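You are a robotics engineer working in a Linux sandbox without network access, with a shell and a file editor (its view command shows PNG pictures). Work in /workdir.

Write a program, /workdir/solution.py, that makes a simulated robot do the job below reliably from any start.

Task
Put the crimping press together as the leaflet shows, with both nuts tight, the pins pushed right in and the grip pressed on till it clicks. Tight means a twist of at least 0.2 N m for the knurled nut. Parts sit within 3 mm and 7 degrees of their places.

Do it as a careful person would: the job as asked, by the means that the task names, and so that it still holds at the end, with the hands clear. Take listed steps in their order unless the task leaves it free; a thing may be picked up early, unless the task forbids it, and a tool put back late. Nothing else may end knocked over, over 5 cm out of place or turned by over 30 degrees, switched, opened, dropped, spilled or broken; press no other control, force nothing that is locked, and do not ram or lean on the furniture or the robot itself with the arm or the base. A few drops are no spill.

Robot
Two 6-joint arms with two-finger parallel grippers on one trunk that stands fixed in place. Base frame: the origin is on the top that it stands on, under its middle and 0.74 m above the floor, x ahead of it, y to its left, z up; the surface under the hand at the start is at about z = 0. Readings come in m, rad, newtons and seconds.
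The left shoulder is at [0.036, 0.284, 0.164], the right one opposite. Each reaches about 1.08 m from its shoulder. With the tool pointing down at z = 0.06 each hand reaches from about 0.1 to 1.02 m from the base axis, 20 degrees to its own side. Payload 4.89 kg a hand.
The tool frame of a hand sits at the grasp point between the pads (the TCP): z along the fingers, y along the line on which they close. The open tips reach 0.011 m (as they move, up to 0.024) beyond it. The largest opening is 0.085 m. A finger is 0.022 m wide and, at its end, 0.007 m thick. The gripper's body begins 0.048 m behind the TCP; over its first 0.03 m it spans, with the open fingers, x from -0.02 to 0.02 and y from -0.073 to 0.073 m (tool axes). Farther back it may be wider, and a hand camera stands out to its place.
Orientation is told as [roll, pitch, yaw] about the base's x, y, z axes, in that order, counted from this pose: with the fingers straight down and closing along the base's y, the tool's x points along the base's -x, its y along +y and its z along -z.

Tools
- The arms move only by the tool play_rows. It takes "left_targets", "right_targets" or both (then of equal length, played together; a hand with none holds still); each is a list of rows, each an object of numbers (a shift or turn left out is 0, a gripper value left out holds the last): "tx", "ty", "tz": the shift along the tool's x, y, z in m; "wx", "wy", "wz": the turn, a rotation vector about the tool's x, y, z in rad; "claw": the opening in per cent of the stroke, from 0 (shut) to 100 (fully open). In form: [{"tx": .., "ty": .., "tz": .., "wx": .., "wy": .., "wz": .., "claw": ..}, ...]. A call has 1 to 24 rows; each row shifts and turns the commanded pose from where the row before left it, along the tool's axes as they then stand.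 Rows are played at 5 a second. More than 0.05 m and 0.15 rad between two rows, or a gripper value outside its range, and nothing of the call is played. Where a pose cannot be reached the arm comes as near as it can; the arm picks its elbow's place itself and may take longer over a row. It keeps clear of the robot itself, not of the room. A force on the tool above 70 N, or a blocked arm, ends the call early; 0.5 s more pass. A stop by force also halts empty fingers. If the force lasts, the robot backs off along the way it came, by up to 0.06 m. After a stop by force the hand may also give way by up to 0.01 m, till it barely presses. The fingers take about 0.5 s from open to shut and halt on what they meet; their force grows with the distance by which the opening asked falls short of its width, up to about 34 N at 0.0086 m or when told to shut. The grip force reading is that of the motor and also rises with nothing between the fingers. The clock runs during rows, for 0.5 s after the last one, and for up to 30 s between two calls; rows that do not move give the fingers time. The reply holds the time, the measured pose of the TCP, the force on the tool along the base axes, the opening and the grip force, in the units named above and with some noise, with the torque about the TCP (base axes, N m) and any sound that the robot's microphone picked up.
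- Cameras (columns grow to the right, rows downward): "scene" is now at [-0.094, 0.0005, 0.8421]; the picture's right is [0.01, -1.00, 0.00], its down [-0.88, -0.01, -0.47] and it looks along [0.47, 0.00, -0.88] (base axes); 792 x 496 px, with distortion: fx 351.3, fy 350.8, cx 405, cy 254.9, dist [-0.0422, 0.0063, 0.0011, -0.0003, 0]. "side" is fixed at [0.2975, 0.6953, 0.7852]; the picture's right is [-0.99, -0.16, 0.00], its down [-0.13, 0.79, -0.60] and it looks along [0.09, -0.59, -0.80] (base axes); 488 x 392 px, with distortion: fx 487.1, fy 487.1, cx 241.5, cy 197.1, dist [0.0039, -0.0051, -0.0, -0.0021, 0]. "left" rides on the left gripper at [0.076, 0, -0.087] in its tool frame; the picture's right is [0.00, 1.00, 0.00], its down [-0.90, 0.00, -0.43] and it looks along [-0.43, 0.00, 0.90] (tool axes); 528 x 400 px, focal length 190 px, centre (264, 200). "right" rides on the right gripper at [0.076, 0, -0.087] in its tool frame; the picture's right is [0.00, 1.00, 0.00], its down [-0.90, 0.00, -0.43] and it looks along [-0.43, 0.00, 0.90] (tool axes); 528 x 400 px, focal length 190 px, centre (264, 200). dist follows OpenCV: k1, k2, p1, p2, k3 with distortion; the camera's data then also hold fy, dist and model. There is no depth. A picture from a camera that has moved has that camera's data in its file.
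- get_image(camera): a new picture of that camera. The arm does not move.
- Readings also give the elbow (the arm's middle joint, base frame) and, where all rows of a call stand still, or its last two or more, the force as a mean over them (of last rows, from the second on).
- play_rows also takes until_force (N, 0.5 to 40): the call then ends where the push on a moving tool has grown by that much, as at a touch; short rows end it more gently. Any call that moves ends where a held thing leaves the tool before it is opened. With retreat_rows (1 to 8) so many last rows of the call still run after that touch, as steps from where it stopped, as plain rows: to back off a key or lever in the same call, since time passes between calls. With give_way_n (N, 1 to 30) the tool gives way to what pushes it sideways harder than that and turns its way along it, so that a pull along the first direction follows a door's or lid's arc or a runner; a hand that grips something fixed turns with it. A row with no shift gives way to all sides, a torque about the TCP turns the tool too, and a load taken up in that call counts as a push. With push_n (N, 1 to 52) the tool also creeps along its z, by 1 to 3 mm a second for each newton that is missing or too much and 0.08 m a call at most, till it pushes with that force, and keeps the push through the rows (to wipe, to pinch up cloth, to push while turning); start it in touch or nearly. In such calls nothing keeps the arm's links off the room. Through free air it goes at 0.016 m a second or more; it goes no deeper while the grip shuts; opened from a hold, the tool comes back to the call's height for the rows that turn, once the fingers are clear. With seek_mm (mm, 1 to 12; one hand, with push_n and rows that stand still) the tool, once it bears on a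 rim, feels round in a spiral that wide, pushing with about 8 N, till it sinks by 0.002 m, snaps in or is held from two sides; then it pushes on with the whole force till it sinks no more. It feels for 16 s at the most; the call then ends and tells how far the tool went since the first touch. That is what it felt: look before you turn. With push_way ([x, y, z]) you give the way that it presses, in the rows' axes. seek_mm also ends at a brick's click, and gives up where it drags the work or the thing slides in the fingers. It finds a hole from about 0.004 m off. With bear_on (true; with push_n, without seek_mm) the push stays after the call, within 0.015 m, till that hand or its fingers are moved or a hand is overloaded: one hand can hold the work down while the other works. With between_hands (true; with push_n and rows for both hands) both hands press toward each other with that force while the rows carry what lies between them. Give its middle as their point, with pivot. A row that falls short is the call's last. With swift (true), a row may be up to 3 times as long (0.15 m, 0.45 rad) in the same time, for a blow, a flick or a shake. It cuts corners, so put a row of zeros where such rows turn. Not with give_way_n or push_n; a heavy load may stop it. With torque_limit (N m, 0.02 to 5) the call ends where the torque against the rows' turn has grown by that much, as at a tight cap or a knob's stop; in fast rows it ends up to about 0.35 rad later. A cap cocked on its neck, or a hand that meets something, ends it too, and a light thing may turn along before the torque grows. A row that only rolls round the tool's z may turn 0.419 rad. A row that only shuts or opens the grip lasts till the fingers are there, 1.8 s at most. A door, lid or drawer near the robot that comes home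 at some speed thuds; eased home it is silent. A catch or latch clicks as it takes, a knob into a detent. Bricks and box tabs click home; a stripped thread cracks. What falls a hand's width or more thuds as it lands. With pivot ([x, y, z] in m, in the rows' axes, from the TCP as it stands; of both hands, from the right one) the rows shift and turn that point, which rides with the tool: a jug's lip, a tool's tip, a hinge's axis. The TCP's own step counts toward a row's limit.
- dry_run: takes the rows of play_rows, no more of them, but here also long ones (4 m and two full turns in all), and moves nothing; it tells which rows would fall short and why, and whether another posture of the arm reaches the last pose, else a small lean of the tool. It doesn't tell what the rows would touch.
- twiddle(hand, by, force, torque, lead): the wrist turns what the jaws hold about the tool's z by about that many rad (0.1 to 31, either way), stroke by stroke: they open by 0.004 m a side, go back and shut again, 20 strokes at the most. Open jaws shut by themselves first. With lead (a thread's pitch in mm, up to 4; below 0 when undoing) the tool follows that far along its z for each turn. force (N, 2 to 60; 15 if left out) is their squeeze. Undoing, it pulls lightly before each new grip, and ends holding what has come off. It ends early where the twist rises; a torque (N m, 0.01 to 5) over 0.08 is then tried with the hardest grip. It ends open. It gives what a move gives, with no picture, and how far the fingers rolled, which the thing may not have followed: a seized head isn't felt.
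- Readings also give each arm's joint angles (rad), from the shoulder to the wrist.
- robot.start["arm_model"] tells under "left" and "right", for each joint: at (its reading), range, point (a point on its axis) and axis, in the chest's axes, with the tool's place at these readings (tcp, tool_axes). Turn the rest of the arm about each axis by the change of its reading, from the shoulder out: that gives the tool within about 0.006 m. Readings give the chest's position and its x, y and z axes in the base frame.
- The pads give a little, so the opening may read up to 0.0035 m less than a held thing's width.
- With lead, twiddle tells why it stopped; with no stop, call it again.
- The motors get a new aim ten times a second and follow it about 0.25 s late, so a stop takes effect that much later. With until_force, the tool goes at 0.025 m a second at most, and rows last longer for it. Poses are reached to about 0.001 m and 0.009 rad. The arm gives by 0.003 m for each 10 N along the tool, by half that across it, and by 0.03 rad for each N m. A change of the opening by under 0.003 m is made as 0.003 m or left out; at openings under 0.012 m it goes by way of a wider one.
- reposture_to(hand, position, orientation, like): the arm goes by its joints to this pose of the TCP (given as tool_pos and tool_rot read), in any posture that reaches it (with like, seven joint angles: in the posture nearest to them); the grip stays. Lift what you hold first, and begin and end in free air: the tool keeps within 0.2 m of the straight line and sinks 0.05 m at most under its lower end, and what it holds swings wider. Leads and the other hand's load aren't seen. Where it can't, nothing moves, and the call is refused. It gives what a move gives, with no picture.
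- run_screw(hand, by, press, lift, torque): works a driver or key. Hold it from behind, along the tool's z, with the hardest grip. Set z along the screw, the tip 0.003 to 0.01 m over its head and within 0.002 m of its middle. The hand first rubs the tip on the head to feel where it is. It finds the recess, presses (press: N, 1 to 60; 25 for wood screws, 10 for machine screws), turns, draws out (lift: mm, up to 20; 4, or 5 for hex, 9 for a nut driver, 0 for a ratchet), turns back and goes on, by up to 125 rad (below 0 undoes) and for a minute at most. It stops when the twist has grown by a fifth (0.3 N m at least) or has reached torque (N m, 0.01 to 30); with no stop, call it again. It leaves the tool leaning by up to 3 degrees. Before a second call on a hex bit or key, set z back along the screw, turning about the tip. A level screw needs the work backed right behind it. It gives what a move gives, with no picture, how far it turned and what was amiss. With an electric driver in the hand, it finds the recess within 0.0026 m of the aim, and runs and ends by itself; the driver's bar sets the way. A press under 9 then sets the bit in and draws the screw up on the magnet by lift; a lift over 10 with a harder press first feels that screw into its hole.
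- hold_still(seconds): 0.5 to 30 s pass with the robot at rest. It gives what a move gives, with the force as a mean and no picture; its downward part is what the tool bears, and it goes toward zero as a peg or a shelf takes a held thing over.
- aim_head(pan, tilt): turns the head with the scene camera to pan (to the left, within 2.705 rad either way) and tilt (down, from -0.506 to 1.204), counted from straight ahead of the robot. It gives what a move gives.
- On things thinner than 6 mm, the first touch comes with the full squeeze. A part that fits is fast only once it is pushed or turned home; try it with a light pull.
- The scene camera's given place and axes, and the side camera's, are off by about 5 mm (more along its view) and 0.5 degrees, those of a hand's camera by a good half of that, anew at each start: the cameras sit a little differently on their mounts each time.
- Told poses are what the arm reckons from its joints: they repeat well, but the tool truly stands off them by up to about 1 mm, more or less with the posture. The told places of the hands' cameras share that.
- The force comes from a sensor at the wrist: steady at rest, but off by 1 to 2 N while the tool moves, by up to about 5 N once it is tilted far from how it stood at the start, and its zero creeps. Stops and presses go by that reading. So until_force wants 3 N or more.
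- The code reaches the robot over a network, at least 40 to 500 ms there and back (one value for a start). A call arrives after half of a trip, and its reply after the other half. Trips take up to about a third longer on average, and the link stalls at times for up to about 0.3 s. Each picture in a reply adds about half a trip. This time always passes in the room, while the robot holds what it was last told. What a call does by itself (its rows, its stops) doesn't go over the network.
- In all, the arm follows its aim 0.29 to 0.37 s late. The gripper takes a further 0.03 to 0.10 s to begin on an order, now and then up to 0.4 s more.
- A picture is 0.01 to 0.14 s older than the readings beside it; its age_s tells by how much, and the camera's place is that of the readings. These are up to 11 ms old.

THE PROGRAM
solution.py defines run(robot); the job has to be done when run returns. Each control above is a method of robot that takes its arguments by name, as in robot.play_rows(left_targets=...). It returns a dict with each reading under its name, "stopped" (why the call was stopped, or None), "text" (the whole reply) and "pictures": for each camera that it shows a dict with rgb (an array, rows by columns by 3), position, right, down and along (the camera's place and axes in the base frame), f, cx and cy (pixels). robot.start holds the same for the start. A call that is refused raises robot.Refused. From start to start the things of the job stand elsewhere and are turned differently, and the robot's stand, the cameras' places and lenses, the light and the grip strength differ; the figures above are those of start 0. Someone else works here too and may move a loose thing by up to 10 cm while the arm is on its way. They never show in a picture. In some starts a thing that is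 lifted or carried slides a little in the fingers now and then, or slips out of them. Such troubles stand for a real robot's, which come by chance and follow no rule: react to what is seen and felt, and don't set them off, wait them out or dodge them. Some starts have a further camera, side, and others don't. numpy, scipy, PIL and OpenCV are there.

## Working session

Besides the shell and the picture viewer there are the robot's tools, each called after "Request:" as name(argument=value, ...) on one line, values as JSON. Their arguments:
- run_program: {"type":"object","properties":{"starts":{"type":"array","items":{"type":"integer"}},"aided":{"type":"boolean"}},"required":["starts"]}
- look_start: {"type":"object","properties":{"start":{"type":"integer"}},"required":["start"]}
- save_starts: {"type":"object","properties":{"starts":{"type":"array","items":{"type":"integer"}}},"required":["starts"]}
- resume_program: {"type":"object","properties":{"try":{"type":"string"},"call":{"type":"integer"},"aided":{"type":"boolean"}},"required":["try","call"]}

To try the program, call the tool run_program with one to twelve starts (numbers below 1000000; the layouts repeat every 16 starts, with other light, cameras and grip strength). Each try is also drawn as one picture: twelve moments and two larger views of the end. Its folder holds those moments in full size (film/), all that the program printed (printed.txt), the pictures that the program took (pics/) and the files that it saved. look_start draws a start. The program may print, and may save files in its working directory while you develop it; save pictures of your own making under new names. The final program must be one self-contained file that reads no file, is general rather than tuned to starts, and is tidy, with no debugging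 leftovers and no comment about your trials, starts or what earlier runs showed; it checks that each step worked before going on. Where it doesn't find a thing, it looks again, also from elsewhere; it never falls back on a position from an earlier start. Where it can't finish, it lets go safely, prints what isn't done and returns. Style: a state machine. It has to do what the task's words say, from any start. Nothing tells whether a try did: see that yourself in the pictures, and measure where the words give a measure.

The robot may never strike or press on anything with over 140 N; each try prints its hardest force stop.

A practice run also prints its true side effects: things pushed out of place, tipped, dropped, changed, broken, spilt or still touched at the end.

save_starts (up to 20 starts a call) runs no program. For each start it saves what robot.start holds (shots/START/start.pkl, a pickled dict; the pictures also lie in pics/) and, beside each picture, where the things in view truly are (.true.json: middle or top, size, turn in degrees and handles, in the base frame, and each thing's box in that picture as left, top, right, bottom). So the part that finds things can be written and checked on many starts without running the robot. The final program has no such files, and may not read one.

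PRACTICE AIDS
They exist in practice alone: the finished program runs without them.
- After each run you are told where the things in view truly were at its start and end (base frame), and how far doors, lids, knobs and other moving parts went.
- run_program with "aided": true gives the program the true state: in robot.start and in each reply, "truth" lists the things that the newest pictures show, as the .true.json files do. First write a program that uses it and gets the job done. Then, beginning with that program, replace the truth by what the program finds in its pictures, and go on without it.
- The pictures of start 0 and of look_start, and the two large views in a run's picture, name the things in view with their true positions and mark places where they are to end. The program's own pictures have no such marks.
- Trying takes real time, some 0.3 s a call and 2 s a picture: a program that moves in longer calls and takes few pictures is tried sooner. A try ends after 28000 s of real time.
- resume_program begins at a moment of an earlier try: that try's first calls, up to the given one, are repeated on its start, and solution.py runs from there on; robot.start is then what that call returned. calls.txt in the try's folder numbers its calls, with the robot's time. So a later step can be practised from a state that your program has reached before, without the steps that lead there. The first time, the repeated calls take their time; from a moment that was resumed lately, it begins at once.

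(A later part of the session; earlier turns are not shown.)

```bash
cd /workdir && cat src/80_job.py
```

```text
# ---------------------------------------------------------------- the job, as a state machine

PATIENCE, SURVEYS, TRIES = 14, 4, 3
GLANCES = [(0.0, 1.1), (0.4, 1.0), (-0.4, 1.0), (0.0, 0.8)]


class State(enum.Enum):
    (FIND_BASE, SURVEY, CHOOSE, APPROACH, PICK, ALIGN, INSERT, RELEASE, CHECK, SECURE,
     RECOVER, SLIPPED, BACK_OUT, REPLAN, SEARCH, FINISH, DONE) = range(17)


class Job:
    """Each state is a method that does its part and names the next state."""

    def __init__(self, robot):
        self.rig = Rig(robot)
        self.world = self.rig.world = World(np.eye(4), [arm.linkage.foot for arm in self.rig.arms])
        self.planner = Planner(self.rig)
        self.watch = Watch(self.rig, self.planner)
        self.todo, self.rounds, self.base_is_known = list(LEAFLET), 0, False
        self.arm = self.rig.arms[0]
        self.thing = self.step = self.grasp = self.delivery = self.fitting = self.spot = None
        self.is_released = self.is_secured = False
        self.setbacks = self.surveys = self.tries = 0

    def run(self, state=State.FIND_BASE):
        while state is not State.DONE and self.setbacks < PATIENCE + 12:
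            try:
                state = getattr(self, state.name.lower())()
            except (Trouble, ValueError) as trouble:
                print(f'{state.name}: {trouble}')
                self.setbacks += 1
                state = State.RECOVER
        print('not done: ' + ', '.join(step.kind.name for step in self.todo) if self.todo else 'the press is assembled')

    # ------------------------------------------------------------ finding

    def find_base(self):
        shot = self.rig.robot.start['pictures']['scene']
        if self.setbacks:
            pan, tilt = GLANCES[self.setbacks - 1]
            self.rig.call('aim_head', pan=pan, tilt=tilt)
            shot = self.rig.call('get_image', camera='scene')['pictures']['scene']
        frame = find_base(shot)
        if frame is None:
            raise Trouble('the base of the press is not in sight')
        self.world.frame = frame
        return State.SURVEY

    def survey(self):
        self.rounds, self.surveys = self.rounds + 1, self.surveys + self.base_is_known
        for arm in self.rig.arms:
            if arm.opening < STROKE - 3:
                arm.park()
                arm.set_opening(STROKE)
        pictures = self.watch.survey(self.rounds - 1)
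        if not self.base_is_known:
            frame = calibrate(self.world.frame, pictures)
            if frame is None:
                raise Trouble('the base of the press is not where it seemed to be')
            self.world.frame, self.base_is_known = frame, True
        self.watch.update(pictures)
        note('survey', self.world.frame[:3, 3], 'lacks', [k.name for k in KINDS if self.world.lacks(k)])
        return State.CHOOSE

    def search(self):
        """Look round the spot where a part was last known."""
        self.setbacks += 1
        arm = min(self.rig.arms, key=lambda arm: np.linalg.norm(arm.linkage.foot - self.spot) - 100 * (arm is self.arm))
        marks = self.spot * (1, 1, 0) + lattice(20, 40, 40, 0)
        marks[:, 2] = self.world.ground(marks) + 15
        self.watch.update(self.watch.look_round(arm, marks, 3, ranges=(220, 280)))
        note('search', self.spot, 'lacks', [k.name for k in KINDS if self.world.lacks(k)])
        return State.CHOOSE

    # ------------------------------------------------------------ one step of the leaflet

    def choose(self):
        if not self.todo or self.setbacks > PATIENCE:
            return State.FINISH
        step, self.is_released, self.is_secured, self.tries = self.todo[0], False, False, 0
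        things = sorted(self.world.loose([step.kind]), key=lambda t: distance(t.pose, self.world.frame @ step.place))
        if self.world.lacks(step.kind) and self.surveys < (1 if things else SURVEYS):
            return State.SURVEY
        if not things:
            print(f'the {step.kind.name} is not to be found')
            return State.FINISH
        for self.thing, self.step, ceiling in self.planner.options(things, step):
            self.grasp = self.planner.grasp(self.thing, self.step, ceiling=ceiling)
            if self.grasp:
                self.arm, self.delivery = self.grasp.arm, self.grasp.delivery
                return State.APPROACH
        self.rig.lift_bars()
        self.spot = self.thing.centre
        print(f'there is no way to take the {step.kind.name} as it seems to lie')
        self.world.forget(self.thing)
        return State.SEARCH

    def approach(self):
        """Go over the part and see just how it lies; from two sides unless it plainly lies flat."""
        arm, thing = self.arm, self.thing
        hover, pictures = self.grasp.pick @ shift(z=-BACK_OFF), []
        arm.other.park()
        if thing.way_out is not None:
            arm.travel(hover, self.grasp.opening)
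            return State.PICK
        if not thing.flat or thing.kind is PIVOT_PIN or self.setbacks:
            pictures += self.watch.look_at(arm, thing.marks, [(hover @ CAMERA)[:3, 3]], skip=[thing], near=hover)
        arm.travel(hover, self.grasp.opening, rest=2)
        pictures.append(self.watch.look(arm))
        guess = self.watch.refit(thing, pictures)
        note('refit', len(pictures), round(guess.evidence), round(guess.share, 2), guess.centre - thing.centre, round(angle(guess.pose[:3, 2], thing.pose[:3, 2]) / DEG, 1), guess.flat)
        if guess.share < (thing.kind.sure if self.setbacks else thing.kind.plain):
            print(f'the {thing.kind.name} is not where it was')
            self.spot = thing.centre
            if self.setbacks:
                self.world.forget(thing)
            return State.SEARCH
        change = guess.pose @ inverse(thing.pose)
        if thing.kind.round:
            change = pose(guess.centre) @ swing(thing.pose[:3, 2], guess.pose[:3, 2]) @ pose(-thing.centre)
        thing.pose, thing.flat = change @ thing.pose, thing.flat and guess.flat
        grasp = self.grasp._replace(pick=change @ self.grasp.pick)
        if twist(change, np.eye(4)) > 4 * DEG or not self.planner.pick_cost(thing, grasp.hold, grasp.pick):
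            grasp = self.planner.grasp(thing, self.step, [arm])
            if not grasp:
                self.setbacks += 1
                return State.CHOOSE
        self.grasp, self.delivery = grasp, grasp.delivery
        if distance(arm.aim, grasp.pick @ shift(z=-BACK_OFF)) > 12 or twist(arm.aim, grasp.pick) > 4 * DEG:
            arm.travel(grasp.pick @ shift(z=-BACK_OFF), grasp.opening)
        return State.PICK

    def pick(self):
        arm, thing, hold, pick = self.arm, self.thing, self.grasp.hold, self.grasp.pick
        arm.move(pick @ shift(z=-BACK_OFF + 14), opening=self.grasp.opening)
        if arm.feel(pick, 4.0, 5.0) > 2:
            raise Trouble(f'the fingers met something over the {thing.kind.name}')
        arm.set_opening(0)
        note('grip', round(arm.opening, 1), hold.width, off(pick, arm.pose), arm.read('wrist_force'), arm.read('grasp_force'))
        if abs(arm.opening - hold.width) > 2.5:
            raise Trouble(f'the fingers missed the {thing.kind.name}')
        seen = inverse(arm.pose) @ pick
        arm.take(thing, shift(seen[0, 3], 0, seen[2, 3]) @ turn(turn_of(seen) * Y) @ inverse(hold.tool))
        self.world.things.remove(thing)
        if arm.feel(pose(35 * Z if thing.way_out is None else thing.way_out) @ arm.aim, 20.0, 5.0) > 5:
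            self.world.things.append(arm.let_go())
            raise Trouble(f'the {thing.kind.name} does not come free')
        return State.ALIGN

    def align(self):
        """Carry the part to the start of its way, and measure how it stands to the press."""
        arm, step, frame = self.arm, self.step, self.world.frame
        arm.travel(shift(z=4) @ Fitting(arm, step, frame, self.delivery).start, rest=2)
        if not isinstance(step, Rest):
            frame, held_at = self.watch.measure_hold(arm, self.tries > 0 or not self.thing.flat)
            has_slid = distance(held_at, arm.held_at) > 3.5 or twist(held_at, arm.held_at) > 4 * DEG
            arm.held_at = held_at
            if has_slid:
                print(f'the {step.kind.name} has slid in the fingers')
                delivery = self.planner.delivery(arm, step, arm.hold)
                if not delivery:
                    return State.REPLAN
                self.delivery = delivery
        fitting = Fitting(arm, step, frame, self.delivery._replace(place=frame @ inverse(self.world.frame) @ self.delivery.place))
        if twist(arm.aim, fitting.start) > 2 * DEG:
            arm.travel(fitting.start, rest=1)
        else:
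            arm.move(fitting.start, rest=1)
        self.fitting, self.spot = fitting, (fitting.goal @ arm.held_at)[:3, 3]
        return State.INSERT

    def insert(self):
        self.rig.heard = ''
        self.fitting.put()
        self.is_secured = not self.step.slack
        self.spot = (self.fitting.goal @ self.arm.held_at)[:3, 3]
        return State.RELEASE

    def release(self):
        """Open the fingers and draw the hand back; the part is taken to be in its place till it is looked at."""
        arm, thing = self.arm, self.arm.let_go()
        thing.pose, thing.flat, thing.way_out = self.delivery.place, True, None
        self.fitting, self.is_released = None, not isinstance(self.step, Rest)
        self.world.things += [thing] * self.is_released
        arm.set_opening(arm.held_width + LET_GO)
        arm.move(arm.aim @ shift(z=-45), 12, rest=2)
        return State.CHECK if self.is_released else State.SEARCH

    def check(self):
        """See whether the part is in its place; from more sides where the first look leaves a doubt."""
        thing, step, arm = self.thing, self.step, self.arm
        pictures = [self.watch.look(arm)]
        allowed = 4.0 + step.slack * (not self.is_secured)
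        short, share = self.watch.check(thing, step, pictures)
        if share < thing.kind.sure or short > allowed or self.setbacks and not self.is_secured:
            pictures += self.watch.look_round(arm, thing.marks, 2, skip=[thing])
            short, share = self.watch.check(thing, step, pictures)
        if share < thing.kind.sure * (0.3 if self.is_secured else 1):
            print(f'the {step.kind.name} is not in its place')
            self.world.things.remove(thing)
            self.is_released = False
            return State.SEARCH
        if short > allowed or not (self.is_secured or step.drop or step.slack):
            print(f'the {step.kind.name} has to be put in anew')
            way = self.world.frame[:3, :3] @ step.way
            thing.pose = pose(-short * way) @ thing.pose
            thing.way_out = (short - step.run - HOVER * (step.kind is not DIE)) * way
            self.setbacks += 1
            return State.CHOOSE
        if step.slack and not self.is_secured:
            return State.SECURE
        print(f'the {step.kind.name} is in')
        thing.fitted = True
        self.rig.lift_bars()
        self.todo.pop(0)
        self.setbacks = self.surveys = 0
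        return State.CHOOSE

    def secure(self):
        if self.step.kind is NUT:
            screw_down(self.arm, self.spot)
        else:
            press_on(self.arm, self.spot, self.world.frame[:3, :3] @ self.step.way)
        self.is_secured = True
        self.arm.move(self.arm.aim @ shift(z=-45), 12, rest=2)
        return State.CHECK

    # ------------------------------------------------------------ when something goes wrong

    def recover(self):
        """Sort out what the hand holds after a trouble, and get it clear."""
        arm = self.arm
        if not self.base_is_known:
            return State.FIND_BASE if self.setbacks <= len(GLANCES) else State.FINISH
        if self.setbacks > PATIENCE + 8:
            return State.FINISH
        if arm.has_slipped:
            return State.SLIPPED
        if arm.held:
            return State.BACK_OUT if self.fitting else State.REPLAN
        if self.grasp and arm.opening < self.grasp.opening:
            arm.set_opening(self.grasp.opening)
        for each in self.rig.arms:
            each.come_clear()
        if self.is_released and not self.thing.fitted:
            return State.CHECK
        if self.grasp is None or self.thing.fitted:
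            return State.CHOOSE
        if self.setbacks > 2:
            arm.barred.append(self.grasp.pick)
        self.spot = self.thing.centre
        return State.SEARCH

    def slipped(self):
        """The part has left the fingers, or is barely held.  Over its place it may have fallen into it."""
        arm, place = self.arm, self.delivery.place[:3, 3]
        self.rig.call('hold_still', seconds=1.0)
        last = apply(arm.pose @ arm.held_at, arm.held.shape.middle)
        if self.fitting or np.linalg.norm((last - place)[:2]) < 25 and arm.opening < 2.5:
            self.spot = self.spot if self.fitting else place
            return State.RELEASE
        if arm.opening > 2.5:
            arm.held_width = arm.opening
            return State.REPLAN
        arm.let_go()
        arm.set_opening(self.grasp.opening)
        self.spot = last
        return State.SEARCH

    def back_out(self):
        if not self.fitting.back_out():
            return State.RELEASE
        self.fitting, self.tries = None, self.tries + 1
        return State.ALIGN if self.tries < TRIES else State.REPLAN

    def replan(self):
        """Find another way to bring the held part to its place, else set it down."""
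        arm, step = self.arm, self.todo[0]
        self.tries += 1
        arm.barred += [self.delivery.place @ inverse(arm.held_at)] * (self.tries > 1)
        self.thing.pose = arm.pose @ arm.held_at
        for step in [step] * (self.tries < TRIES) + self.planner.rests(self.thing, step):
            delivery = self.planner.delivery(arm, step, arm.hold)
            if delivery:
                self.step, self.delivery = step, delivery
                return State.ALIGN
        self.rig.lift_bars()
        self.step, self.tries = self.todo[0], 0
        raise Trouble(f'there is no place for the {self.thing.kind.name}')

    def finish(self):
        """Put down what is still held, and take the hands away."""
        for arm in self.rig.arms:
            if arm.held:
                arm.let_go()
                arm.feel(shift(z=-250) @ arm.aim, 4.0, 5.0)
                arm.set_opening(arm.opening + LET_GO)
                arm.move(arm.aim @ shift(z=-45), 12)
        for arm in self.rig.arms if self.base_is_known else ():
            arm.come_clear()
            arm.park()
        return State.DONE


def run(robot):
    Job(robot).run()
```

```bash
cd /workdir && cat src/60_arm.py src/75_fit.py
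```

```text
# ---------------------------------------------------------------- arms

class Rig:
    """The robot, with its newest readings."""

    def __init__(self, robot):
        self.robot, self.reading = robot, robot.start
        self.world, self.heard = None, ''
        self.arms = [Arm(self, side) for side in ('left', 'right')]
        self.arms[0].other, self.arms[1].other = self.arms[::-1]

    def call(self, name, **arguments):
        try:
            reply = getattr(self.robot, name)(**arguments)
        except self.robot.Refused as refusal:
            raise Trouble(f'{name} was refused: {refusal}')
        if 'left_tool_pos' in reply:
            self.reading = reply
        self.heard += ' '.join(re.findall('heard:.*', reply['text']))
        return reply

    def lift_bars(self):
        """Allow the poses again that the arms have been kept from."""
        for arm in self.arms:
            arm.barred = []


class Arm:
    """One arm with its hand and camera."""

    MARGIN, CRUISE = 10.0, 66.0

    def __init__(self, rig, side):
        self.rig, self.side, self.other = rig, side, None
        self.linkage = Linkage(rig.reading['arm_model'][side], 1000 * np.array(rig.reading['chest position']))
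        self.aim = self.pose
        self.parking = pose(self.linkage.foot * (1, 0.95, 0) + (400, 0, 340)) @ hanging()
        self.mount = Estimate(CAMERA, (3, 3, 3, 0.006, 0.006, 0.006))
        self.held, self.held_at, self.held_width = None, None, 0.0
        self.barred, self.trail = [], []

    def read(self, name):
        return np.array(self.rig.reading[f'{self.side}_{name}'], float)

    @property
    def pose(self):
        return pose(1000 * self.read('tool_pos')) @ hanging(*self.read('tool_rot')[::-1])

    @property
    def spin(self):
        """The angle of the last joint, counted against the clock as seen from behind the hand."""
        return float(self.read('joint angles')[-1]) * self.linkage.spin_sign

    @property
    def opening(self):
        return 1000 * float(self.read('opening'))

    # ------------------------------------------------------------ what the hand holds

    def take(self, thing, held_at):
        self.held, self.held_at, self.held_width = thing, held_at, self.opening
        self.rig.world.in_hand = [thing]

    def let_go(self):
        """Strike the held thing off, and give it."""
        thing, self.held, self.rig.world.in_hand = self.held, None, []
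        return thing

    @property
    def hold(self):
        return Hold(0.0, inverse(self.held_at), self.held_width)

    @property
    def has_slipped(self):
        return self.held is not None and self.opening < self.held_width - 2.5

    @property
    def screen(self):
        """The hand and wrist, as bodies that may stand in another camera's way."""
        return [(hand_shape(round(self.opening)), self.pose), (WRIST, self.pose)]

    # ------------------------------------------------------------ playing rows

    def rows(self, poses):
        steps = [inverse(A) @ B for A, B in zip([self.aim] + poses, poses)]
        return [dict(zip(('tx', 'ty', 'tz', 'wx', 'wy', 'wz'), np.r_[S[:3, 3] / 1000, turn_of(S)].round(6).tolist()))
                for S in steps]

    def play(self, poses, opening=None, **options):
        """One call of rows through the poses; gives the reply."""
        rows = self.rows(poses)
        if opening is not None:
            rows[0]['claw'] = float(np.clip(100 * opening / STROKE, 0, 100))
        reply = self.rig.call('play_rows', **{f'{self.side}_targets': rows}, **options)
        self.aim = self.aim_after(reply['stopped'], [self.aim] + poses)
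        if self.has_slipped:
            raise Trouble(f'the {self.held.kind.name} slipped from the fingers')
        if 'out of reach' in reply['text'] and not reply['stopped']:
            self.barred.append(self.aim)
            self.aim = self.pose
            if distance(self.aim, poses[-1]) > 2 or twist(self.aim, poses[-1]) > 0.03:
                raise OutOfReach(f'the {self.side} arm fell short')
        return reply

    def aim_after(self, stopped, poses):
        """The commanded pose after a call that began at the first of the poses."""
        if not stopped:
            return poses[-1]
        row = re.search(r"row (\d+).*lies on the row's line", stopped)
        A, B = poses[min(int(row[1]), len(poses) - 1) - 1:][:2] if row else (self.pose, self.pose)
        if distance(A, B) < 0.2:
            return self.pose
        way = unit((B - A)[:3, 3])
        return pose(way * (way @ (self.pose - A)[:3, 3])) @ A

    def follow(self, poses, opening=None, rest=0):
        """Go through the poses in free air."""
        poses = poses + poses[-1:] * rest
        for k in range(0, len(poses), 24):
            stopped = self.play(poses[k:k + 24], None if k else opening)['stopped']
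            if stopped or distance(self.pose, self.aim) > 5 or twist(self.pose, self.aim) > 0.04:
                self.play(line(self.aim, self.pose)[:24])
                raise Trouble(f'the {self.side} hand did not get through: {stopped or "it is off its way"}')

    def move(self, goal, step=46.0, **more):
        self.follow(line(self.aim, goal, step), **more)

    def feel(self, goal, force, step=4.0, via=None):
        """Go straight toward a pose till something pushes back that hard; gives the distance that is left."""
        poses = line(self.aim if via is None else via, goal, step)
        for k in range(0, len(poses), 24):
            if self.play(poses[k:k + 24], until_force=force)['stopped']:
                break
        return distance(self.pose, goal)

    def seek(self, way, force, width=4):
        """Feel round for a hole while pushing along a way."""
        self.play([self.aim] * 2, push_n=force, seek_mm=width, push_way=(way @ self.aim[:3, :3]).round(4).tolist())
        self.aim = self.pose

    def set_opening(self, opening):
        self.play([self.aim] * 2, opening)

    def roll_to(self, spin, lead=0.0, opening=None, step=0.41, **options):
        """Roll the hand till its last joint stands at that angle, going `lead` along the tool for each turn."""
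        by = self.spin - spin
        shares = np.linspace(0, 1, min(int(abs(by) / step) + 2, 24))[0 if opening is not None else 1:]
        return self.play([self.aim @ turn(a * Z) @ shift(z=lead * a / (2 * np.pi)) for a in by * shares], opening, **options)

    def look(self):
        shot = self.rig.call('get_image', camera=self.side)['pictures'][self.side]
        self.aim = self.pose
        return Picture(shot, self.pose, self.mount, self.opening)

    # ------------------------------------------------------------ keeping clear

    def body(self, T=None):
        """Balls that fill the arm's root, its forearm, and its wrist and hand; None if T is out of reach."""
        posture = self.linkage.solve(self.pose if T is None else T, strict=T is not None)
        T = self.pose if T is None else T
        if posture is None:
            return None
        root, fore, wrist = self.linkage.links(T, posture)
        return root, fore, np.vstack([wrist, placed(T, ROUGH_HAND)])

    def parked_balls(self):
        return np.vstack(self.body(self.parking))

    def neighbours(self, parked=False):
        """Balls that fill the head's pole, and the other arm with its load."""
        other = self.other
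        if parked and not other.held:
            return np.vstack([POLE_BALLS, other.parked_balls])
        load = [placed(other.pose @ other.held_at, other.held.shape.skin[::20]) + (0, 0, 0, 12)] if other.held else []
        return np.vstack([POLE_BALLS, *(other.body() or ()), *load])

    def arm_gaps(self, T, neighbours):
        """Clearance of the arm from the room, and of arm and hand from the robot itself."""
        body = self.body(T)
        if body is None:
            return -99.0, -99.0
        root, fore, end = body
        wrist, hand = np.split(end, [-len(ROUGH_HAND)])
        own = min(gap_between(wrist, root) - 30, gap_between(hand, np.vstack([root, fore])) - 22,
                  gap_between(np.vstack([fore, end]), neighbours) - 5)
        return self.rig.world.gap(np.vstack([fore, wrist])), own

    def hand_and_load(self, T, opening):
        load = [placed(self.held_at, self.held.shape.skin[::2])] if self.held else []
        return placed(T, np.vstack([hand_balls(round(opening)), *load]))

    def hand_gap(self, T, opening, skip=(), least=30.0):
        return self.rig.world.gap(self.hand_and_load(T, opening), skip, least)

    def lowest(self, T):
        balls = self.hand_and_load(T, self.opening)
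        return (balls[:, 2] - balls[:, 3]).min()

    def is_clear(self, start, poses, opening, margins, ends):
        """Whether a way keeps the margins of hand and arm; near each of the ends, (pose, gap), it may keep less."""
        neighbours, margin = self.neighbours(), margins[0]
        cramped = np.clip(min(self.arm_gaps(start, neighbours)) - 1, -20, margins[1])

        def spare(T):
            need = min([margin] + [gap - 0.7 + 0.1 * max(distance(T, end) - 30, 0) for end, gap in ends])
            return self.hand_gap(T, opening, least=margin + 45) - need

        for A, B in zip([start] + poses, poses):
            left = spare(B)
            if left < 0 or min(self.arm_gaps(B, neighbours)) < cramped:
                return False
            if left < distance(A, B) + 130 * twist(A, B) and min(map(spare, line(A, B, max(left, 10)))) < 0:
                return False
        return True

    def legs(self, stops, opening, margins, ends):
        """The poses of a way through the stops, with a pause at each; None if it is not clear."""
        poses = []
        for A, B in zip(stops, stops[1:]):
            if distance(A, B) + 100 * twist(A, B) > 0.01:
                leg = line(A, B) if twist(A, B) < 0.2 and distance(A, B) < 250 else self.linkage.sweep(A, B)
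                if leg is None or not self.is_clear(A, leg, opening, margins, ends):
                    return None
                poses += poses[-1:] + leg
        return poses or stops[-1:]

    def detours(self, start, goal, is_open):
        """Lists of corners between start and goal, the lowest and simplest first."""
        def over(A, B):
            for height in np.arange(min(A[2, 3], B[2, 3]), 420, 25):
                corners = [shift(z=max(height - T[2, 3], 0)) @ T for T in (A, B)]
                if distance(A, B) < 40 or min(map(self.lowest, corners)) > self.CRUISE:
                    yield corners

        def way_out(T):
            asides = [T, T @ shift(z=-50)] + [pose(d * turn(a * DEG * Z)[:3, 0]) @ T for d in (30, 70) for a in range(0, 360, 45)]
            return next((A for A in asides if is_open([T, A, shift(z=max(300 - A[2, 3], 0)) @ A])), T)

        yield from over(start, goal)
        A, B = way_out(start), way_out(goal)
        if A is not start or B is not goal:
            yield from ([A, *corners, B] for corners in over(A, B))
        bearing = unit((start[:3, 3] + goal[:3, 3] - 2 * self.linkage.foot) * (1, 1, 0))
        for height, out in itertools.product((280, 380), (380, 500)):
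            hub = pose(self.linkage.foot + out * bearing + height * Z) @ hanging(heading(bearing))
            yield from ([hub], [start @ shift(z=-50), hub, goal @ shift(z=-50)], [A, shift(z=100) @ A, hub, shift(z=100) @ B, B])

    def route(self, start, goal, opening, needed=False):
        """A clear way from start to goal, or None.  A way that is needed may be narrower, or lead back along the last ones."""
        ends = [(T, self.hand_gap(T, opening)) for T in (start, goal)]
        if ends[1][1] < 0.5 or min(self.arm_gaps(goal, self.neighbours())) < self.MARGIN:
            return None
        for margins in [(14.0, self.MARGIN), (5.0, self.MARGIN)] + [(4.0, 3.0)] * needed:
            walk = functools.partial(self.legs, opening=opening, margins=margins, ends=ends)
            for corners in itertools.chain(self.detours(start, goal, walk), itertools.accumulate(self.trail * needed)):
                poses = walk([start, *corners, goal])
                if poses:
                    self.trail = [[goal, *corners[::-1], start], *self.trail[:2]]
                    return poses
        return None

    def travel(self, goal, opening=None, rest=0):
        """Go to a pose by a clear way, and set the opening of an empty hand on the way."""
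        if opening and opening < self.opening - 25:
            self.set_opening(opening)
        poses = self.route(self.aim, goal, max(self.opening, opening or 0), needed=True)
        if poses is None:
            raise Trouble(f'no clear way for the {self.side} hand')
        self.follow(poses, opening, rest)

    def come_clear(self):
        """Draw an empty hand back from what it is near, and its last joint from the end of its range."""
        if self.hand_gap(self.aim, self.opening) < 15:
            self.feel(self.aim @ shift(z=-50), 15.0, 5.0)
        if abs(self.spin) > 2.95:
            self.roll_to(2.8 * np.sign(self.spin))

    def park(self):
        if distance(self.aim, self.parking) + 100 * twist(self.aim, self.parking) > 20:
            self.travel(self.parking)


# ---------------------------------------------------------------- putting a held part in its place

HOVER = 6.0
PITCH, TIGHT = 1.25, 0.2
WOUND_UP = 2.85


class Fitting:
    """The last stretch of a step: the tool pose with the part in its place, and the way there."""

    def __init__(self, arm, step, frame, delivery):
        self.arm, self.step, self.short, self.name = arm, step, delivery.short, step.kind.name
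        self.way = frame[:3, :3] @ step.way
        self.goal = delivery.place @ inverse(arm.held_at)

    def at(self, back):
        return pose(-back * self.way) @ self.goal

    @property
    def start(self):
        return shift(z=HOVER) @ self.at(self.step.run) if self.step is LEAFLET[0] else self.at(self.step.run + HOVER)

    @property
    def left(self):
        """How far the part still is from its place."""
        return (self.goal - self.arm.pose)[:3, 3] @ self.way

    def follow_hand(self):
        """Take the sideways position to which the part has guided the hand as the true one."""
        self.goal = pose((self.arm.pose - self.at(self.left))[:3, 3]) @ self.goal

    def seek(self):
        self.arm.seek(self.way, 10.0)
        note('seek', self.arm.rig.reading['stopped'], 'left', round(self.left, 2), off(self.at(self.left), self.arm.pose))
        self.follow_hand()

    def advance(self, back, force, step):
        """Go on up to that far from the place, or till something pushes back; tells whether it got there."""
        self.arm.feel(self.at(back), force, step, via=self.at((self.goal - self.arm.aim)[:3, 3] @ self.way))
        note('advance', back, 'left', round(self.left, 2), off(self.at(self.left), self.arm.pose), self.arm.read('wrist_force'), self.arm.read('wrist_torque'))
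        return self.left < back + 1.5

    def thread(self, back):
        """Bring the part up to that far from its place, slowly at each rim, and feel for the way where it sticks."""
        stops = [b for entry in self.step.entries for b in (entry + 3, entry - 4) if b > back] + [back]
        for k, stop in enumerate(stops):
            remedies = [self.follow_hand, self.seek, self.seek]
            while self.left > stop + 1.5 and not self.advance(stop, 6.0, 2.0 if k % 2 or self.left - stop < 8 else 5.0):
                if not remedies:
                    raise Trouble(f'the {self.name} sticks {self.left:.0f} mm short of its place')
                remedies.pop(0)()
            if not k:
                self.arm.aim = self.arm.pose

    def level(self):
        """Stand the die on the base before its slot and take it anew, so that it lies level in the fingers."""
        arm, width = self.arm, self.arm.held_width
        arm.feel(shift(z=-5) @ self.at(self.step.run), 3.0, 1.5)
        part, held = self.at(self.step.run) @ arm.held_at, arm.let_go()
        arm.set_opening(width + 5)
        arm.aim = arm.pose
        arm.set_opening(0)
        part[:2, 3] += (arm.pose - self.at(self.step.run))[:2, 3]
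        arm.take(held, inverse(arm.pose) @ part)
        note('level', off(self.at(self.step.run), arm.pose), arm.read('wrist_force'))
        self.goal = shift(z=arm.pose[2, 3] - self.goal[2, 3] + 0.15) @ self.goal

    def push_home(self, push):
        """Push till the part bears; tells whether it is home."""
        arm = self.arm
        self.advance(min(self.step.slack, self.left) - 3 - push / 2.5, push, 1.2)
        bears = arm.rig.reading['stopped'] or -arm.read('wrist_force') @ self.way > 4
        if not arm.rig.reading['stopped']:
            arm.move(arm.pose)
        return bears and self.left < self.step.slack + 2.5

    def put(self):
        """Bring the part home, or as near as the hand may go."""
        step = self.step
        if isinstance(step, Rest):
            self.advance(self.short or -25, 3.0, 2.0)
            return
        if step.kind is DIE:
            self.level()
        self.thread(self.short or step.slack + 4)
        if not self.short and not any(self.push_home(more * step.push) for more in (1.0, 1.4)):
            raise Trouble(f'the {self.name} stopped {self.left - step.slack:.1f} mm short of its place')

    def back_out(self):
        """Draw the part back to the start; tells whether it came."""
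        return self.arm.feel(self.at(self.step.run + HOVER * (self.step.kind is not DIE)), 15.0) < 3


def turn_nut(arm, by, step, torque):
    """Take the nut anew and turn it on; tells whether the twist rose to that torque."""
    arm.roll_to(WOUND_UP, PITCH, 35.0)
    arm.set_opening(0)
    arm.aim = arm.pose
    if abs(arm.opening - 26) > 2.5:
        raise Trouble('the fingers missed the nut')
    stopped = arm.roll_to(WOUND_UP - by, PITCH, step=step, torque_limit=torque)['stopped']
    note('turn', by, torque, round(WOUND_UP - arm.spin, 2), arm.read('wrist_force'), arm.read('wrist_torque'), arm.read('grasp_force'), bool(stopped), arm.rig.heard)
    return 'torque' in (stopped or '')


def screw_down(arm, place):
    """Run a nut that stands on its stud down in long strokes, then tighten it slowly, well past the twist that is asked."""
    over = pose(place + (6.5 + tip_reach(26)) * Z, (swing(arm.aim[:3, 2], -Z) @ arm.aim)[:3, :3])
    arm.travel(shift(z=30) @ over, 35.0)
    if arm.feel(over, 4.0, 5.0) > 2:
        raise Trouble('the fingers met something over the nut')
    spin = arm.spin
    is_tight = any(turn_nut(arm, 2 * WOUND_UP, 0.41, 0.75 * TIGHT) and turn_nut(arm, 1.1, 0.05, TIGHT) for _ in range(12))
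    for _ in range(4):
        if not is_tight or turn_nut(arm, 1.1, 0.05, 1.8 * TIGHT):
            break
    arm.set_opening(35.0)
    arm.aim = arm.pose
    arm.roll_to(spin)
    if not is_tight:
        raise Trouble('the nut does not get tight')


def press_on(arm, place, way):
    """Push the grip along its rod with the side of the shut fingers, till it clicks."""
    down, end = unit(way * way[2] - Z), place - GRIP.shape.corners[:, 2].max() * way
    arm.set_opening(0)
    touches = [pose(end - 11 * way + (8 - tip_reach(0)) * down, np.column_stack([s * way, cross(down, s * way), down]))
               for s in SIDES]
    for touch in sorted(touches, key=lambda T: twist(T, arm.aim)):
        start = pose(-14 * way) @ touch
        poses = arm.route(arm.aim, start, 0)
        if poses:
            arm.follow(poses)
            for force in (22.0, 28.0):
                arm.feel(pose(11 * way) @ touch, force, 1.2)
                note('press', off(touch, arm.pose), arm.read('wrist_force'), arm.rig.reading['stopped'], arm.rig.heard)
                arm.move(start)
                if re.search('snap|click', arm.rig.heard):
                    return
    raise Trouble('the grip does not click')
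```

```bash
cd /workdir && cat dev/e11.py; cat tmp/g2.py; cat tmp/t8.py; sed -n 1,200p dev/lib.py
```

```text
# stress test: let parts go at random moments of the carry
DROP = {k: 0.35 for k in KINDS}; DROP[LEVER] = 0.0
_align, _dropped, _rng = Job.align, set(), None
def _truth(job, name):
    tr = getattr(job.rig, 'truth', None)
    return [(np.round(1000 * np.array(t['centre'])).astype(int).tolist(), t.get('tilt')) for t in (tr['things'] if isinstance(tr, dict) else tr or []) if t['name'] == name]
def align(self):
    global _rng
    if _rng is None: _rng = np.random.default_rng(int(self.rig.robot.start['pictures']['scene']['rgb'].sum()) + SEED)
    arm, key = self.arm, len(self.todo)
    if key not in _dropped:
        _dropped.add(key)
        if _rng.random() < DROP[self.step.kind]:
            poses = arm.route(arm.aim, shift(z=4) @ Fitting(arm, self.step, self.world.frame, self.delivery).start, arm.opening, True)
            if poses:
                k = int(_rng.integers(1, len(poses) + 1)); head, tail = poses[:max(k - 2, 0)], (poses + poses[-1:] * 2)[max(k - 2, 0):k + 1]
                if head: arm.follow(head)
                arm.play(tail, arm.held_width + 8)
                print('DROP', self.step.kind.name, k, len(poses), arm.pose[:3, 3].round())
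                self.rig.call('get_image', camera='scene'); note('TRUE', _truth(self, self.step.kind.name))
                self.rig.call('hold_still', seconds=2); self.rig.call('get_image', camera='scene'); print('TRUE', _truth(self, self.step.kind.name))
                arm.set_opening(0)
    return _align(self)
Job.align = align
SEED = 0
exec(open('/workdir/dev/lib.py').read())
# dropped-pose planner test
def setup(s,done):
    rig=Rig(FakeRobot(s)); G=pickle.load(open(f'/workdir/tmp/cal{s}.pkl','rb'))[0]
    w=rig.world=World(G,[a.linkage.foot for a in rig.arms]); rig.reading=dict(rig.reading)
    for a in rig.arms:
        T=a.parking; rig.reading.update({a.side+'_tool_pos':T[:3,3]/1000,a.side+'_tool_rot':np.zeros(3)}); a.aim=T
    for st in LEAFLET[:done]:
        w.things.append(Thing(st.kind,G@st.place)); w.things[-1].fitted=True
    return rig,w,Planner(rig)
def chain(P,w,th,step,depth=0):
    for _,st,ceiling in P.options([th],step):
        g=P.grasp(th,st,ceiling=ceiling)
        if g:
            txt=f'{g.arm.side[0]}{g.cost:.0f}h{g.hold.cost:.0f}({lean_of(g.pick)/DEG:.0f}>{lean_of(g.delivery.place@g.hold.tool)/DEG:.0f})'
            if st is step: return [txt]
            if depth==3: return ['LOOP']
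            T=g.delivery.place; V=variants(th.kind,st.place)[:,2,:3]; up=V[(V@T[2,:3]).argmax()]
            th.pose=w.dropped(th.shape,pose(apply(T,th.shape.middle))@swing(T[:3,:3]@up,Z)@pose(-apply(T,th.shape.middle))@T)
            return ['R'+txt]+chain(P,w,th,step,depth+1)
    return ['NONE']
if __name__=='__main__':
  rng=np.random.default_rng(1); N=int(sys.argv[1])
  for i in map(int,sys.argv[2:]):
    step=LEAFLET[i]; kind=step.kind
    for down,period in kind.downs:
        if down@step.place[2,:3]<-0.9: continue
        res=[]; t0=time.time()
        for n in range(N):
            rig,w,P=setup([2,5,10,4][n%4],i)
            while True:
                spot=np.array([rng.uniform(-130,190),rng.uniform(-350,350),0])
                T=w.dropped(kind.shape,w.frame@pose(spot)@turn(rng.uniform(0,6.28)*Z)@swing(down,-Z)@pose(-kind.shape.middle))
                sk=placed(T,kind.shape.skin); g=w.ground(sk[:,:3])
                if g.min()==g.max() and w.gap(sk,[BOARD,TABLE])>(-0.1 if g[0]>30 else 2): break
            th=Thing(kind,T); w.things.append(th)
            c=chain(P,w,th,step); res.append('+'.join(c)+(str(spot[:2].round().astype(int).tolist()) if c[-1] in('LOOP','NONE') else ''))
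        print(kind.name,down.round(1),f'{(time.time()-t0)/N:.1f}s',' '.join(res),flush=True)
exec(open('dev/lib.py').read())
for s in map(int,sys.argv[1:]):
    G=pickle.load(open(f'tmp/cal{s}.pkl','rb'))[0]; rig=Rig(FakeRobot(s)); w=rig.world=World(G,FEET); w.things=found(s); P=Planner(rig)
    print('start',s); T0=time.time()
    for st in LEAFLET:
        t=time.time(); loose=w.loose([st.kind])
        if not loose: print('  ',st.kind.name,'not found'); continue
        loose=sorted(loose,key=lambda t: distance(t.pose, G@st.place))
        for th,way,ceil in P.options(loose,st):
            g=P.grasp(th,way,ceiling=ceil)
            if g: break
        tag='REST'*isinstance(way,Rest)
        if not g: print('  ',st.kind.name,'NONE',th.centre,round(time.time()-t,1))
        else:
            end=g.delivery.place@g.hold.tool
            if g.cost>11 or tag or time.time()-t>8: print(f"   {st.kind.name:15s} {tag} {g.arm.side[0]} cost {g.cost:.1f} hold {g.hold.cost:.1f} w{g.hold.width:.0f}+{g.opening-g.hold.width:.0f} pick lean {lean_of(g.pick)/DEG:.0f} yaw {heading(-g.pick[:3,0])/DEG:.0f} | end lean {lean_of(end)/DEG:.0f} yaw {heading(-end[:3,0])/DEG:.0f} short {g.delivery.short} dc {g.delivery.cost:.1f} t {time.time()-t:.1f} at {th.centre.round()}",flush=True)
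        th.pose=G@st.place; th.fitted=True
    print('   total',round(time.time()-T0))
import glob,pickle,sys,os,time,json
for _f in sorted(glob.glob('/workdir/src/*.py')): exec(compile(open(_f).read(),_f,'exec'))
sys.path.insert(0,'/workdir/tmp')
from vw import tile
def start(s): return pickle.load(open(f'/workdir/shots/{s}/start.pkl','rb'))
def survey(s):
    d=pickle.load(open(glob.glob(f'/workdir/runs/00[56]_start{s}/survey.pkl')[0],'rb'))
    mounts={k:Estimate(CAMERA,(3,3,3,.006,.006,.006)) for k in('left','right')}
    pics=[Picture(v['shot'],v['tool'],mounts[v['side']],v['opening']) for v in d['views']]
    for p,v in zip(pics,d['views']): p.name=v['side']+v['name']; p.shot=v['shot']; p.read=v['tool']
    return d['frame'],pics,mounts
def truth(s):
    seen={}
    for f in glob.glob(f'/workdir/shots/{s}/pics/*.true.json'):
        for t in json.load(open(f))['things']: seen[(t['name'],tuple(t['centre']))]=t
    return [(n,np.array(c)*1000,t) for (n,c),t in sorted(seen.items())]
def show(p,centre,k=4,w=200,h=200,items=(),label='',img=None):
    c=p.pixels(np.array([centre],float))[0]
    M=np.array([[-k,0,k*c[0]+w/2],[0,-k,k*c[1]+h/2]])
    im=cv2.warpAffine(np.ascontiguousarray(p.rgb[:,:,::-1] if img is None else img),M,(w,h),flags=cv2.INTER_CUBIC); im=(255*(im/255.)**0.8).astype(np.uint8)
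    for shape,T in items:
        u=Sighting(p,shape,Estimate(T),None).edges()[1]
        for a in u@M[:,:2].T+M[:,2]:
            if abs(a).max()<5000: cv2.circle(im,tuple(np.round(a*4).astype(int)),3,(255,0,255),-1,cv2.LINE_AA,2)
    cv2.putText(im,label,(3,12),0,0.42,(0,0,255),1)
    return im
np.set_printoptions(precision=2,suppress=True,linewidth=200)
def calibrated(s):
    F,pics,m=survey(s); f=f'/workdir/tmp/cal{s}.pkl'
    if not os.path.exists(f): G=calibrate(F,pics); pickle.dump((G,{k:v.pose for k,v in m.items()}),open(f,'wb'))
    G,mm=pickle.load(open(f,'rb'))
    for k in m: m[k].pose=mm[k]
    return G,pics
def bestviews(pics,c,n,bodies=()):
    ok=[p for p in pics if p.shows(np.array([c],float),bodies)[0]]
    return sorted(ok,key=lambda p:np.linalg.norm(p.pose[:3,3]-c))[:n]
def closeup(name,side,s=2,d='runs/003_start2'):
    shot=pickle.load(open(f'/workdir/{d}/v_{name}.pkl','rb'))
    G,mm=pickle.load(open(f'/workdir/tmp/cal{s}.pkl','rb'))
    axes=Rotation.from_matrix(np.stack([shot['right'],shot['down'],shot['along']],1)).as_matrix()
    tool=pose(1000*shot['position'],axes)@inverse(CAMERA)@shift(-0.28,0.48,0)
    p=Picture(shot,tool,Estimate(mm[side]),85); p.wood=[(BOARD,G)]; p.name=name; return p
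def found(s):
    K={k.name:k for k in KINDS}
    return [Thing(K[n],T) for n,T in pickle.load(open(f'/workdir/tmp/found{s}.pkl','rb'))[0]]
class FakeRobot:
    Refused=RuntimeError
    def __init__(s,i): s.start=start(i)
FEET=[np.array(v,float) for v in([60,420,0],[60,-420,0],[-15,0,0])]
def note(*a): print('   ',*a)
def off(A,B):
    D=inverse(A)@B
    return f'<{D[:3,3]} {(turn_of(D)*1000).round().astype(int)}>'
class Rec:
    """One recorded look: picture, world, held part."""
    def __init__(s,d,l):
        s.d,s.l,s.call,s.state,s.side,s.done=d,l,l['calls'],l['state'],l['side'],l['done']; s.i=['left','right'].index(s.side)
        s.held=l['held'][s.i]; s.name=f"{os.path.basename(d)[:3]}s{d.split('start')[1]}c{s.call}"
    def world(s):
        w=World(s.l['frame'],FEET)
        for k,T,flat,fitted in s.l['things']: w.things.append(Thing(KINDS[k],T,flat)); w.things[-1].fitted=fitted
        return w
    def picture(s):
        f=s.l['file']
        shot=dict(rgb=cv2.imread(f+'.png')[:,:,::-1].copy(),**{k:s.l[k] for k in('f','cx','cy')}) if 'f' in s.l else None
        if shot is None:
            j=json.load(open(f+'.json')); shot=dict(rgb=cv2.imread(f+'.png')[:,:,::-1].copy(),f=j['f'],cx=j['cx'],cy=j['cy'])
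        p=Picture(shot,s.l['tool'],Estimate(s.l['mounts'][s.i],(3,3,3,.006,.006,.006)),s.l['opening']); p.wood=[(BOARD,s.l['frame'])]; p.name=s.name
        return p
    def rig(s):
        import types
        rig=Rig(FakeRobot(8)); rig.world=s.world; rig.reading=dict(rig.reading)
        for a,T,o,h,m in zip(rig.arms,s.l['poses'],s.l['openings'],s.l['held'],s.l['mounts']):
            e=Rotation.from_matrix((T@inverse(hanging()))[:3,:3]).as_euler('xyz')
            rig.reading.update({a.side+'_tool_pos':T[:3,3]/1000,a.side+'_tool_rot':e,a.side+'_opening':o/1000}); a.aim=T; a.mount.pose=m
            if h: a.take(Thing(KINDS[h[0]],np.eye(4)),h[1])
        return rig
    @property
    def arm(s): return s.rig.arms[s.i]
    @property
    def watch(s): return Watch(s.rig,Planner(s.rig))
def recs(pat,state=None):
    out=[]
    for d in sorted(glob.glob(f'/workdir/runs/{pat}' if 'start' in pat else f'/workdir/runs/{pat}*')):
        if not os.path.exists(d+'/dev.pkl'): continue
        ls=pickle.load(open(d+'/dev.pkl','rb'))['looks']
        fs=sorted((f[:-4] for f in glob.glob(d+'/pics/*.png') if f.endswith(('_left.png','_right.png'))),key=lambda f:int(os.path.basename(f).split('_')[0]))
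        for l,f in zip(ls,fs[-len(ls):]):
            assert f.endswith(l['side']); l['file']=f
        out+=[Rec(d,l) for l in ls if state in(None,l['state'])]
    return out
def calls(pat): return pickle.load(open(glob.glob(f'/workdir/runs/{pat}')[0]+'/dev.pkl','rb'))['log']
class KinRobot(FakeRobot):
    """Follows rows exactly; no contacts.  hook(name,kw) may give a dict of overrides."""
    def __init__(s,i,width=0):
        super().__init__(i); s.r=dict(s.start); s.width=width; s.n=0; s.hook=lambda n,k:{}; s.time=0
        s.T={k:pose(1000*np.array(s.r[k+'_tool_pos']))@hanging(*s.r[k+'_tool_rot'][::-1]) for k in('left','right')}
        s.L={k:Linkage(s.r['arm_model'][k],1000*np.array(s.r['chest position'])) for k in s.T}
    def put(s,k,T):
        s.T[k]=T; q=s.L[k].solve(T,False); j=list(s.r[k+'_joint angles']); last=j[-1]*s.L[k].spin_sign
        j[-1]=(last+wrap(q[5]-last))*s.L[k].spin_sign; assert abs(j[-1])<3.06,'joint 6'
        s.r.update({k+'_tool_pos':T[:3,3]/1000,k+'_tool_rot':Rotation.from_matrix((T@inverse(hanging()))[:3,:3]).as_euler('xyz'),k+'_joint angles':j})
    def play_rows(s,**kw):
        s.r=dict(s.r,text='',stopped=None); s.n+=1
        for k in s.T:
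            rows=kw.get(k+'_targets',[]); assert len(rows)<=24; s.time+=len(rows)*0.2+0.5*bool(rows)
            for w in rows:
                d=np.array([w[a] for a in('tx','ty','tz')])*1000; v=np.array([w[a] for a in('wx','wy','wz')])
                assert np.linalg.norm(d)<=50 and (np.linalg.norm(v)<=0.15 or np.linalg.norm(v[:2])<1e-4 and abs(v[2])<0.419),w
                s.put(k,s.T[k]@pose(d)@turn(v))
                if 'claw' in w: s.r[k+'_opening']=max(w['claw']*STROKE/100,s.width)/1000
        s.r.update(s.hook('play_rows',kw)); return s.r
    def twiddle(s,**kw): return dict(s.r,text='torque asked')
def wrap(a): return (a + np.pi) % (2 * np.pi) - np.pi
```

```bash
cd /workdir && grep -H "slipped\|has slid" runs/0{1[0-9],2[0-2]}_*/printed.txt | sed 's/runs\///; s/\/printed.txt//' | cut -c1-140 | head -70; ls runs/023_start129; cat dev/hook.py
```

```text
014_start2:the die pin has slid in the fingers
014_start2:the die pin has slid in the fingers
014_start2:the die pin has slid in the fingers
014_start6:the anvil die has slid in the fingers
014_start6:ALIGN: the anvil die slipped from the fingers
017_start0:the anvil die has slid in the fingers
017_start15:the anvil die has slid in the fingers
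017_start15:the pivot pin has slid in the fingers
017_start4:the pivot pin has slid in the fingers
017_start7:ALIGN: the guide bush slipped from the fingers
017_start7:PICK: the ram plate slipped from the fingers
017_start7:ALIGN: the thrust cap slipped from the fingers
017_start8:the cam lever has slid in the fingers
017_start8:the grip has slid in the fingers
017_start8:the grip has slid in the fingers
017_start8:the grip has slid in the fingers
018_start1:the ram plate has slid in the fingers
018_start6:PICK: the return spring slipped from the fingers
018_start6:the cam lever has slid in the fingers
018_start9:PICK: the crimping punch slipped from the fingers
018_start9:the knurled nut has slid in the fingers
018_start9:ALIGN: the knurled nut slipped from the fingers
019_start13:the knurled nut has slid in the fingers
020_start34:ALIGN: the thrust cap slipped from the fingers
020_start34:the thrust cap has slid in the fingers
020_start34:the cam lever has slid in the fingers
020_start37:PICK: the knurled nut slipped from the fingers
020_start37:ALIGN: the knurled nut slipped from the fingers
020_start43:the knurled nut has slid in the fingers
020_start44:the cam lever has slid in the fingers
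020_start47:the knurled nut has slid in the fingers
020_start57:the knurled nut has slid in the fingers
020_start57:the cam lever has slid in the fingers
021_start100:PICK: the anvil die slipped from the fingers
021_start100:PICK: the return spring slipped from the fingers
021_start100:PICK: the guide bush slipped from the fingers
021_start100:the thrust cap has slid in the fingers
021_start104:the guide bush has slid in the fingers
021_start104:ALIGN: the thrust cap slipped from the fingers
021_start107:the knurled nut has slid in the fingers
021_start108:the press head has slid in the fingers
021_start108:the cam lever has slid in the fingers
021_start108:PICK: the grip slipped from the fingers
021_start108:ALIGN: the grip slipped from the fingers
021_start110:ALIGN: the guide bush slipped from the fingers
021_start110:the thrust cap has slid in the fingers
021_start111:the knurled nut has slid in the fingers
021_start65:the knurled nut has slid in the fingers
021_start70:the spring seat has slid in the fingers
021_start70:ALIGN: the grip slipped from the fingers
021_start77:the knurled nut has slid in the fingers
022_start107:[392] the cam lever has slid in the fingers
022_start108:[365] the cam lever has slid in the fingers
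022_start110:[200] the ram plate has slid in the fingers
022_start110:[216] the ram plate has slid in the fingers
022_start110:[252] ALIGN: the thrust cap slipped from the fingers
022_start112:[223] ALIGN: the crimping punch slipped from the fingers
022_start112:[272] PICK: the press head slipped from the fingers
022_start112:[273] ALIGN: the press head slipped from the fingers
022_start112:[353] the knurled nut has slid in the fingers
022_start115:[132] the return spring has slid in the fingers
022_start115:[138] INSERT: the return spring slipped from the fingers
022_start115:[247] the thrust cap has slid in the fingers
022_start115:[400] the cam lever has slid in the fingers
022_start125:[143] the spring seat has slid in the fingers
022_start125:[206] the return spring has slid in the fingers
022_start125:[324] the crimping punch has slid in the fingers
022_start125:[427] the knurled nut has slid in the fingers
022_start132:[161] the guide bush has slid in the fingers
calls.txt
dev.pkl
film
film.png
notes.txt
pics
printed.txt
solution.py


# ---- dev hook
import pickle, time, base64, traceback
np.set_printoptions(precision=2, suppress=True, linewidth=250)
RESUME = None
STOP_AT = 99
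SKIP = []
_job = None
_notes = []
import builtins
def print(*a):
    _notes.append(' '.join(map(str, a)))
    if not _notes[-1].endswith(' is in'): builtins.print(f'[{_job.rig.calls}]', *a)
def note(*a): _notes.append(f'  [{_job.rig.calls} {_job.rig.reading["clock"]:.0f}s] ' + ' '.join(map(str, a)))
def off(A, B):
    D = inverse(A) @ B
    return f'<{D[:3, 3]} {(turn_of(D) * 1000).round().astype(int)}>'
def snapshot(job):
    kk = {k: i for i, k in enumerate(KINDS)}
    return dict(frame=job.world.frame, things=[(kk[t.kind], t.pose, t.flat, t.fitted) for t in job.world.things],
                mounts=[a.mount.pose for a in job.rig.arms], done=LEAFLET.index(job.todo[0]) if job.todo else 17, rounds=job.rounds,
                held=[(kk[a.held.kind], a.held_at) if a.held else None for a in job.rig.arms],
                aims=[a.aim for a in job.rig.arms], calls=job.rig.calls, model=job.model)
_call, _look, _choose = Rig.call, Arm.look, Job.choose
_log, _looks, _snaps = [], [], []
def call(self, name, **kw):
    self.calls += 1
    t = time.time()
    r = _call(self, name, **kw)
    _log.append((self.calls, name, {k: v for k, v in kw.items() if 'targets' not in k}, r['text'], self.reading['clock'], time.time() - t))
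    if r.get('truth') is not None and name == 'get_image': self.truth = r['truth']
    return r
def look(self):
    p = _look(self)
    tr = getattr(self.rig, 'truth', None)
    _looks.append(dict(side=self.side, tool=p.tool, opening=p.opening, state=getattr(_job, 'now', None), truth=tr, target=_job.thing and KINDS.index(_job.thing.kind), poses=[a.pose for a in self.rig.arms], openings=[a.opening for a in self.rig.arms], **snapshot(_job)))
    if tr and self.held:
        try:
            T = p.tool @ self.held_at; c = apply(T, self.held.shape.middle)
            t = min((t for t in (tr['things'] if isinstance(tr, dict) else tr) if t['name'] == self.held.kind.name), key=lambda t: np.linalg.norm(1000 * np.array(t['centre']) - c))
            note('TRUE held', (1000 * np.array(t['centre']) - c) @ p.tool[:3, :3], 'tilt', t['tilt'], round(angle(T[:3, 2], Z) / DEG, 1))
        except Exception: pass
    return p
def choose(self):
    _snaps.append(snapshot(self))
    if self.todo and LEAFLET.index(self.todo[0]) >= STOP_AT: return State.DONE
    s = _choose(self)
    if s is State.APPROACH:
        g = self.grasp
        note('==', self.thing.kind.name, 'REST' * isinstance(self.step, Rest), g.arm.side, f'cost {g.cost:.1f} hold {g.hold.cost:.1f} lean {lean_of(g.pick) / DEG:.0f}->{lean_of(g.delivery.place @ g.hold.tool) / DEG:.0f} short {g.delivery.short}', self.thing.centre.round())
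    return s
Rig.call, Arm.look, Job.choose, Rig.calls = call, look, choose, 0
def _tag(name):
    f = getattr(Job, name)
    def g(self):
        self.now = name
        return f(self)
    setattr(Job, name, g)
for _s in State:
    if hasattr(Job, _s.name.lower()): _tag(_s.name.lower())
_run = Job.run
def run(robot):
    global _job
    t0, state = time.time(), State.FIND_BASE
    snap = pickle.loads(base64.b64decode(RESUME)) if RESUME and robot.start['clock'] > 5 else None
    if snap: robot.start.update(snap['model'])
    job = _job = Job(robot)
    job.model = {k: robot.start[k] for k in ('arm_model', 'chest position')}
    if snap:
        job.world.frame, job.rounds, job.rig.calls, state = snap['frame'], snap['rounds'], snap['calls'], State.CHOOSE
        for k, T, flat, fitted in snap['things']:
            job.world.things.append(Thing(KINDS[k], T, flat)); job.world.things[-1].fitted = fitted
        for a, m, aim in zip(job.rig.arms, snap['mounts'], snap['aims']): a.mount.pose, a.aim = m, aim
        job.todo, job.base_is_known = job.todo[snap['done']:], True
    if not snap: job.todo = [s for s in job.todo if s.kind not in SKIP]
    try: _run(job, state)
    except Exception: traceback.print_exc(); print(traceback.format_exc()[-1500:])
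    pickle.dump(dict(looks=_looks, snaps=_snaps, log=_log), open('dev.pkl', 'wb'))
    open('notes.txt', 'w').write('\n'.join(_notes))
    print('clock', job.rig.reading['clock'], 'real', round(time.time() - t0), 'cpu', round(time.process_time()))
```

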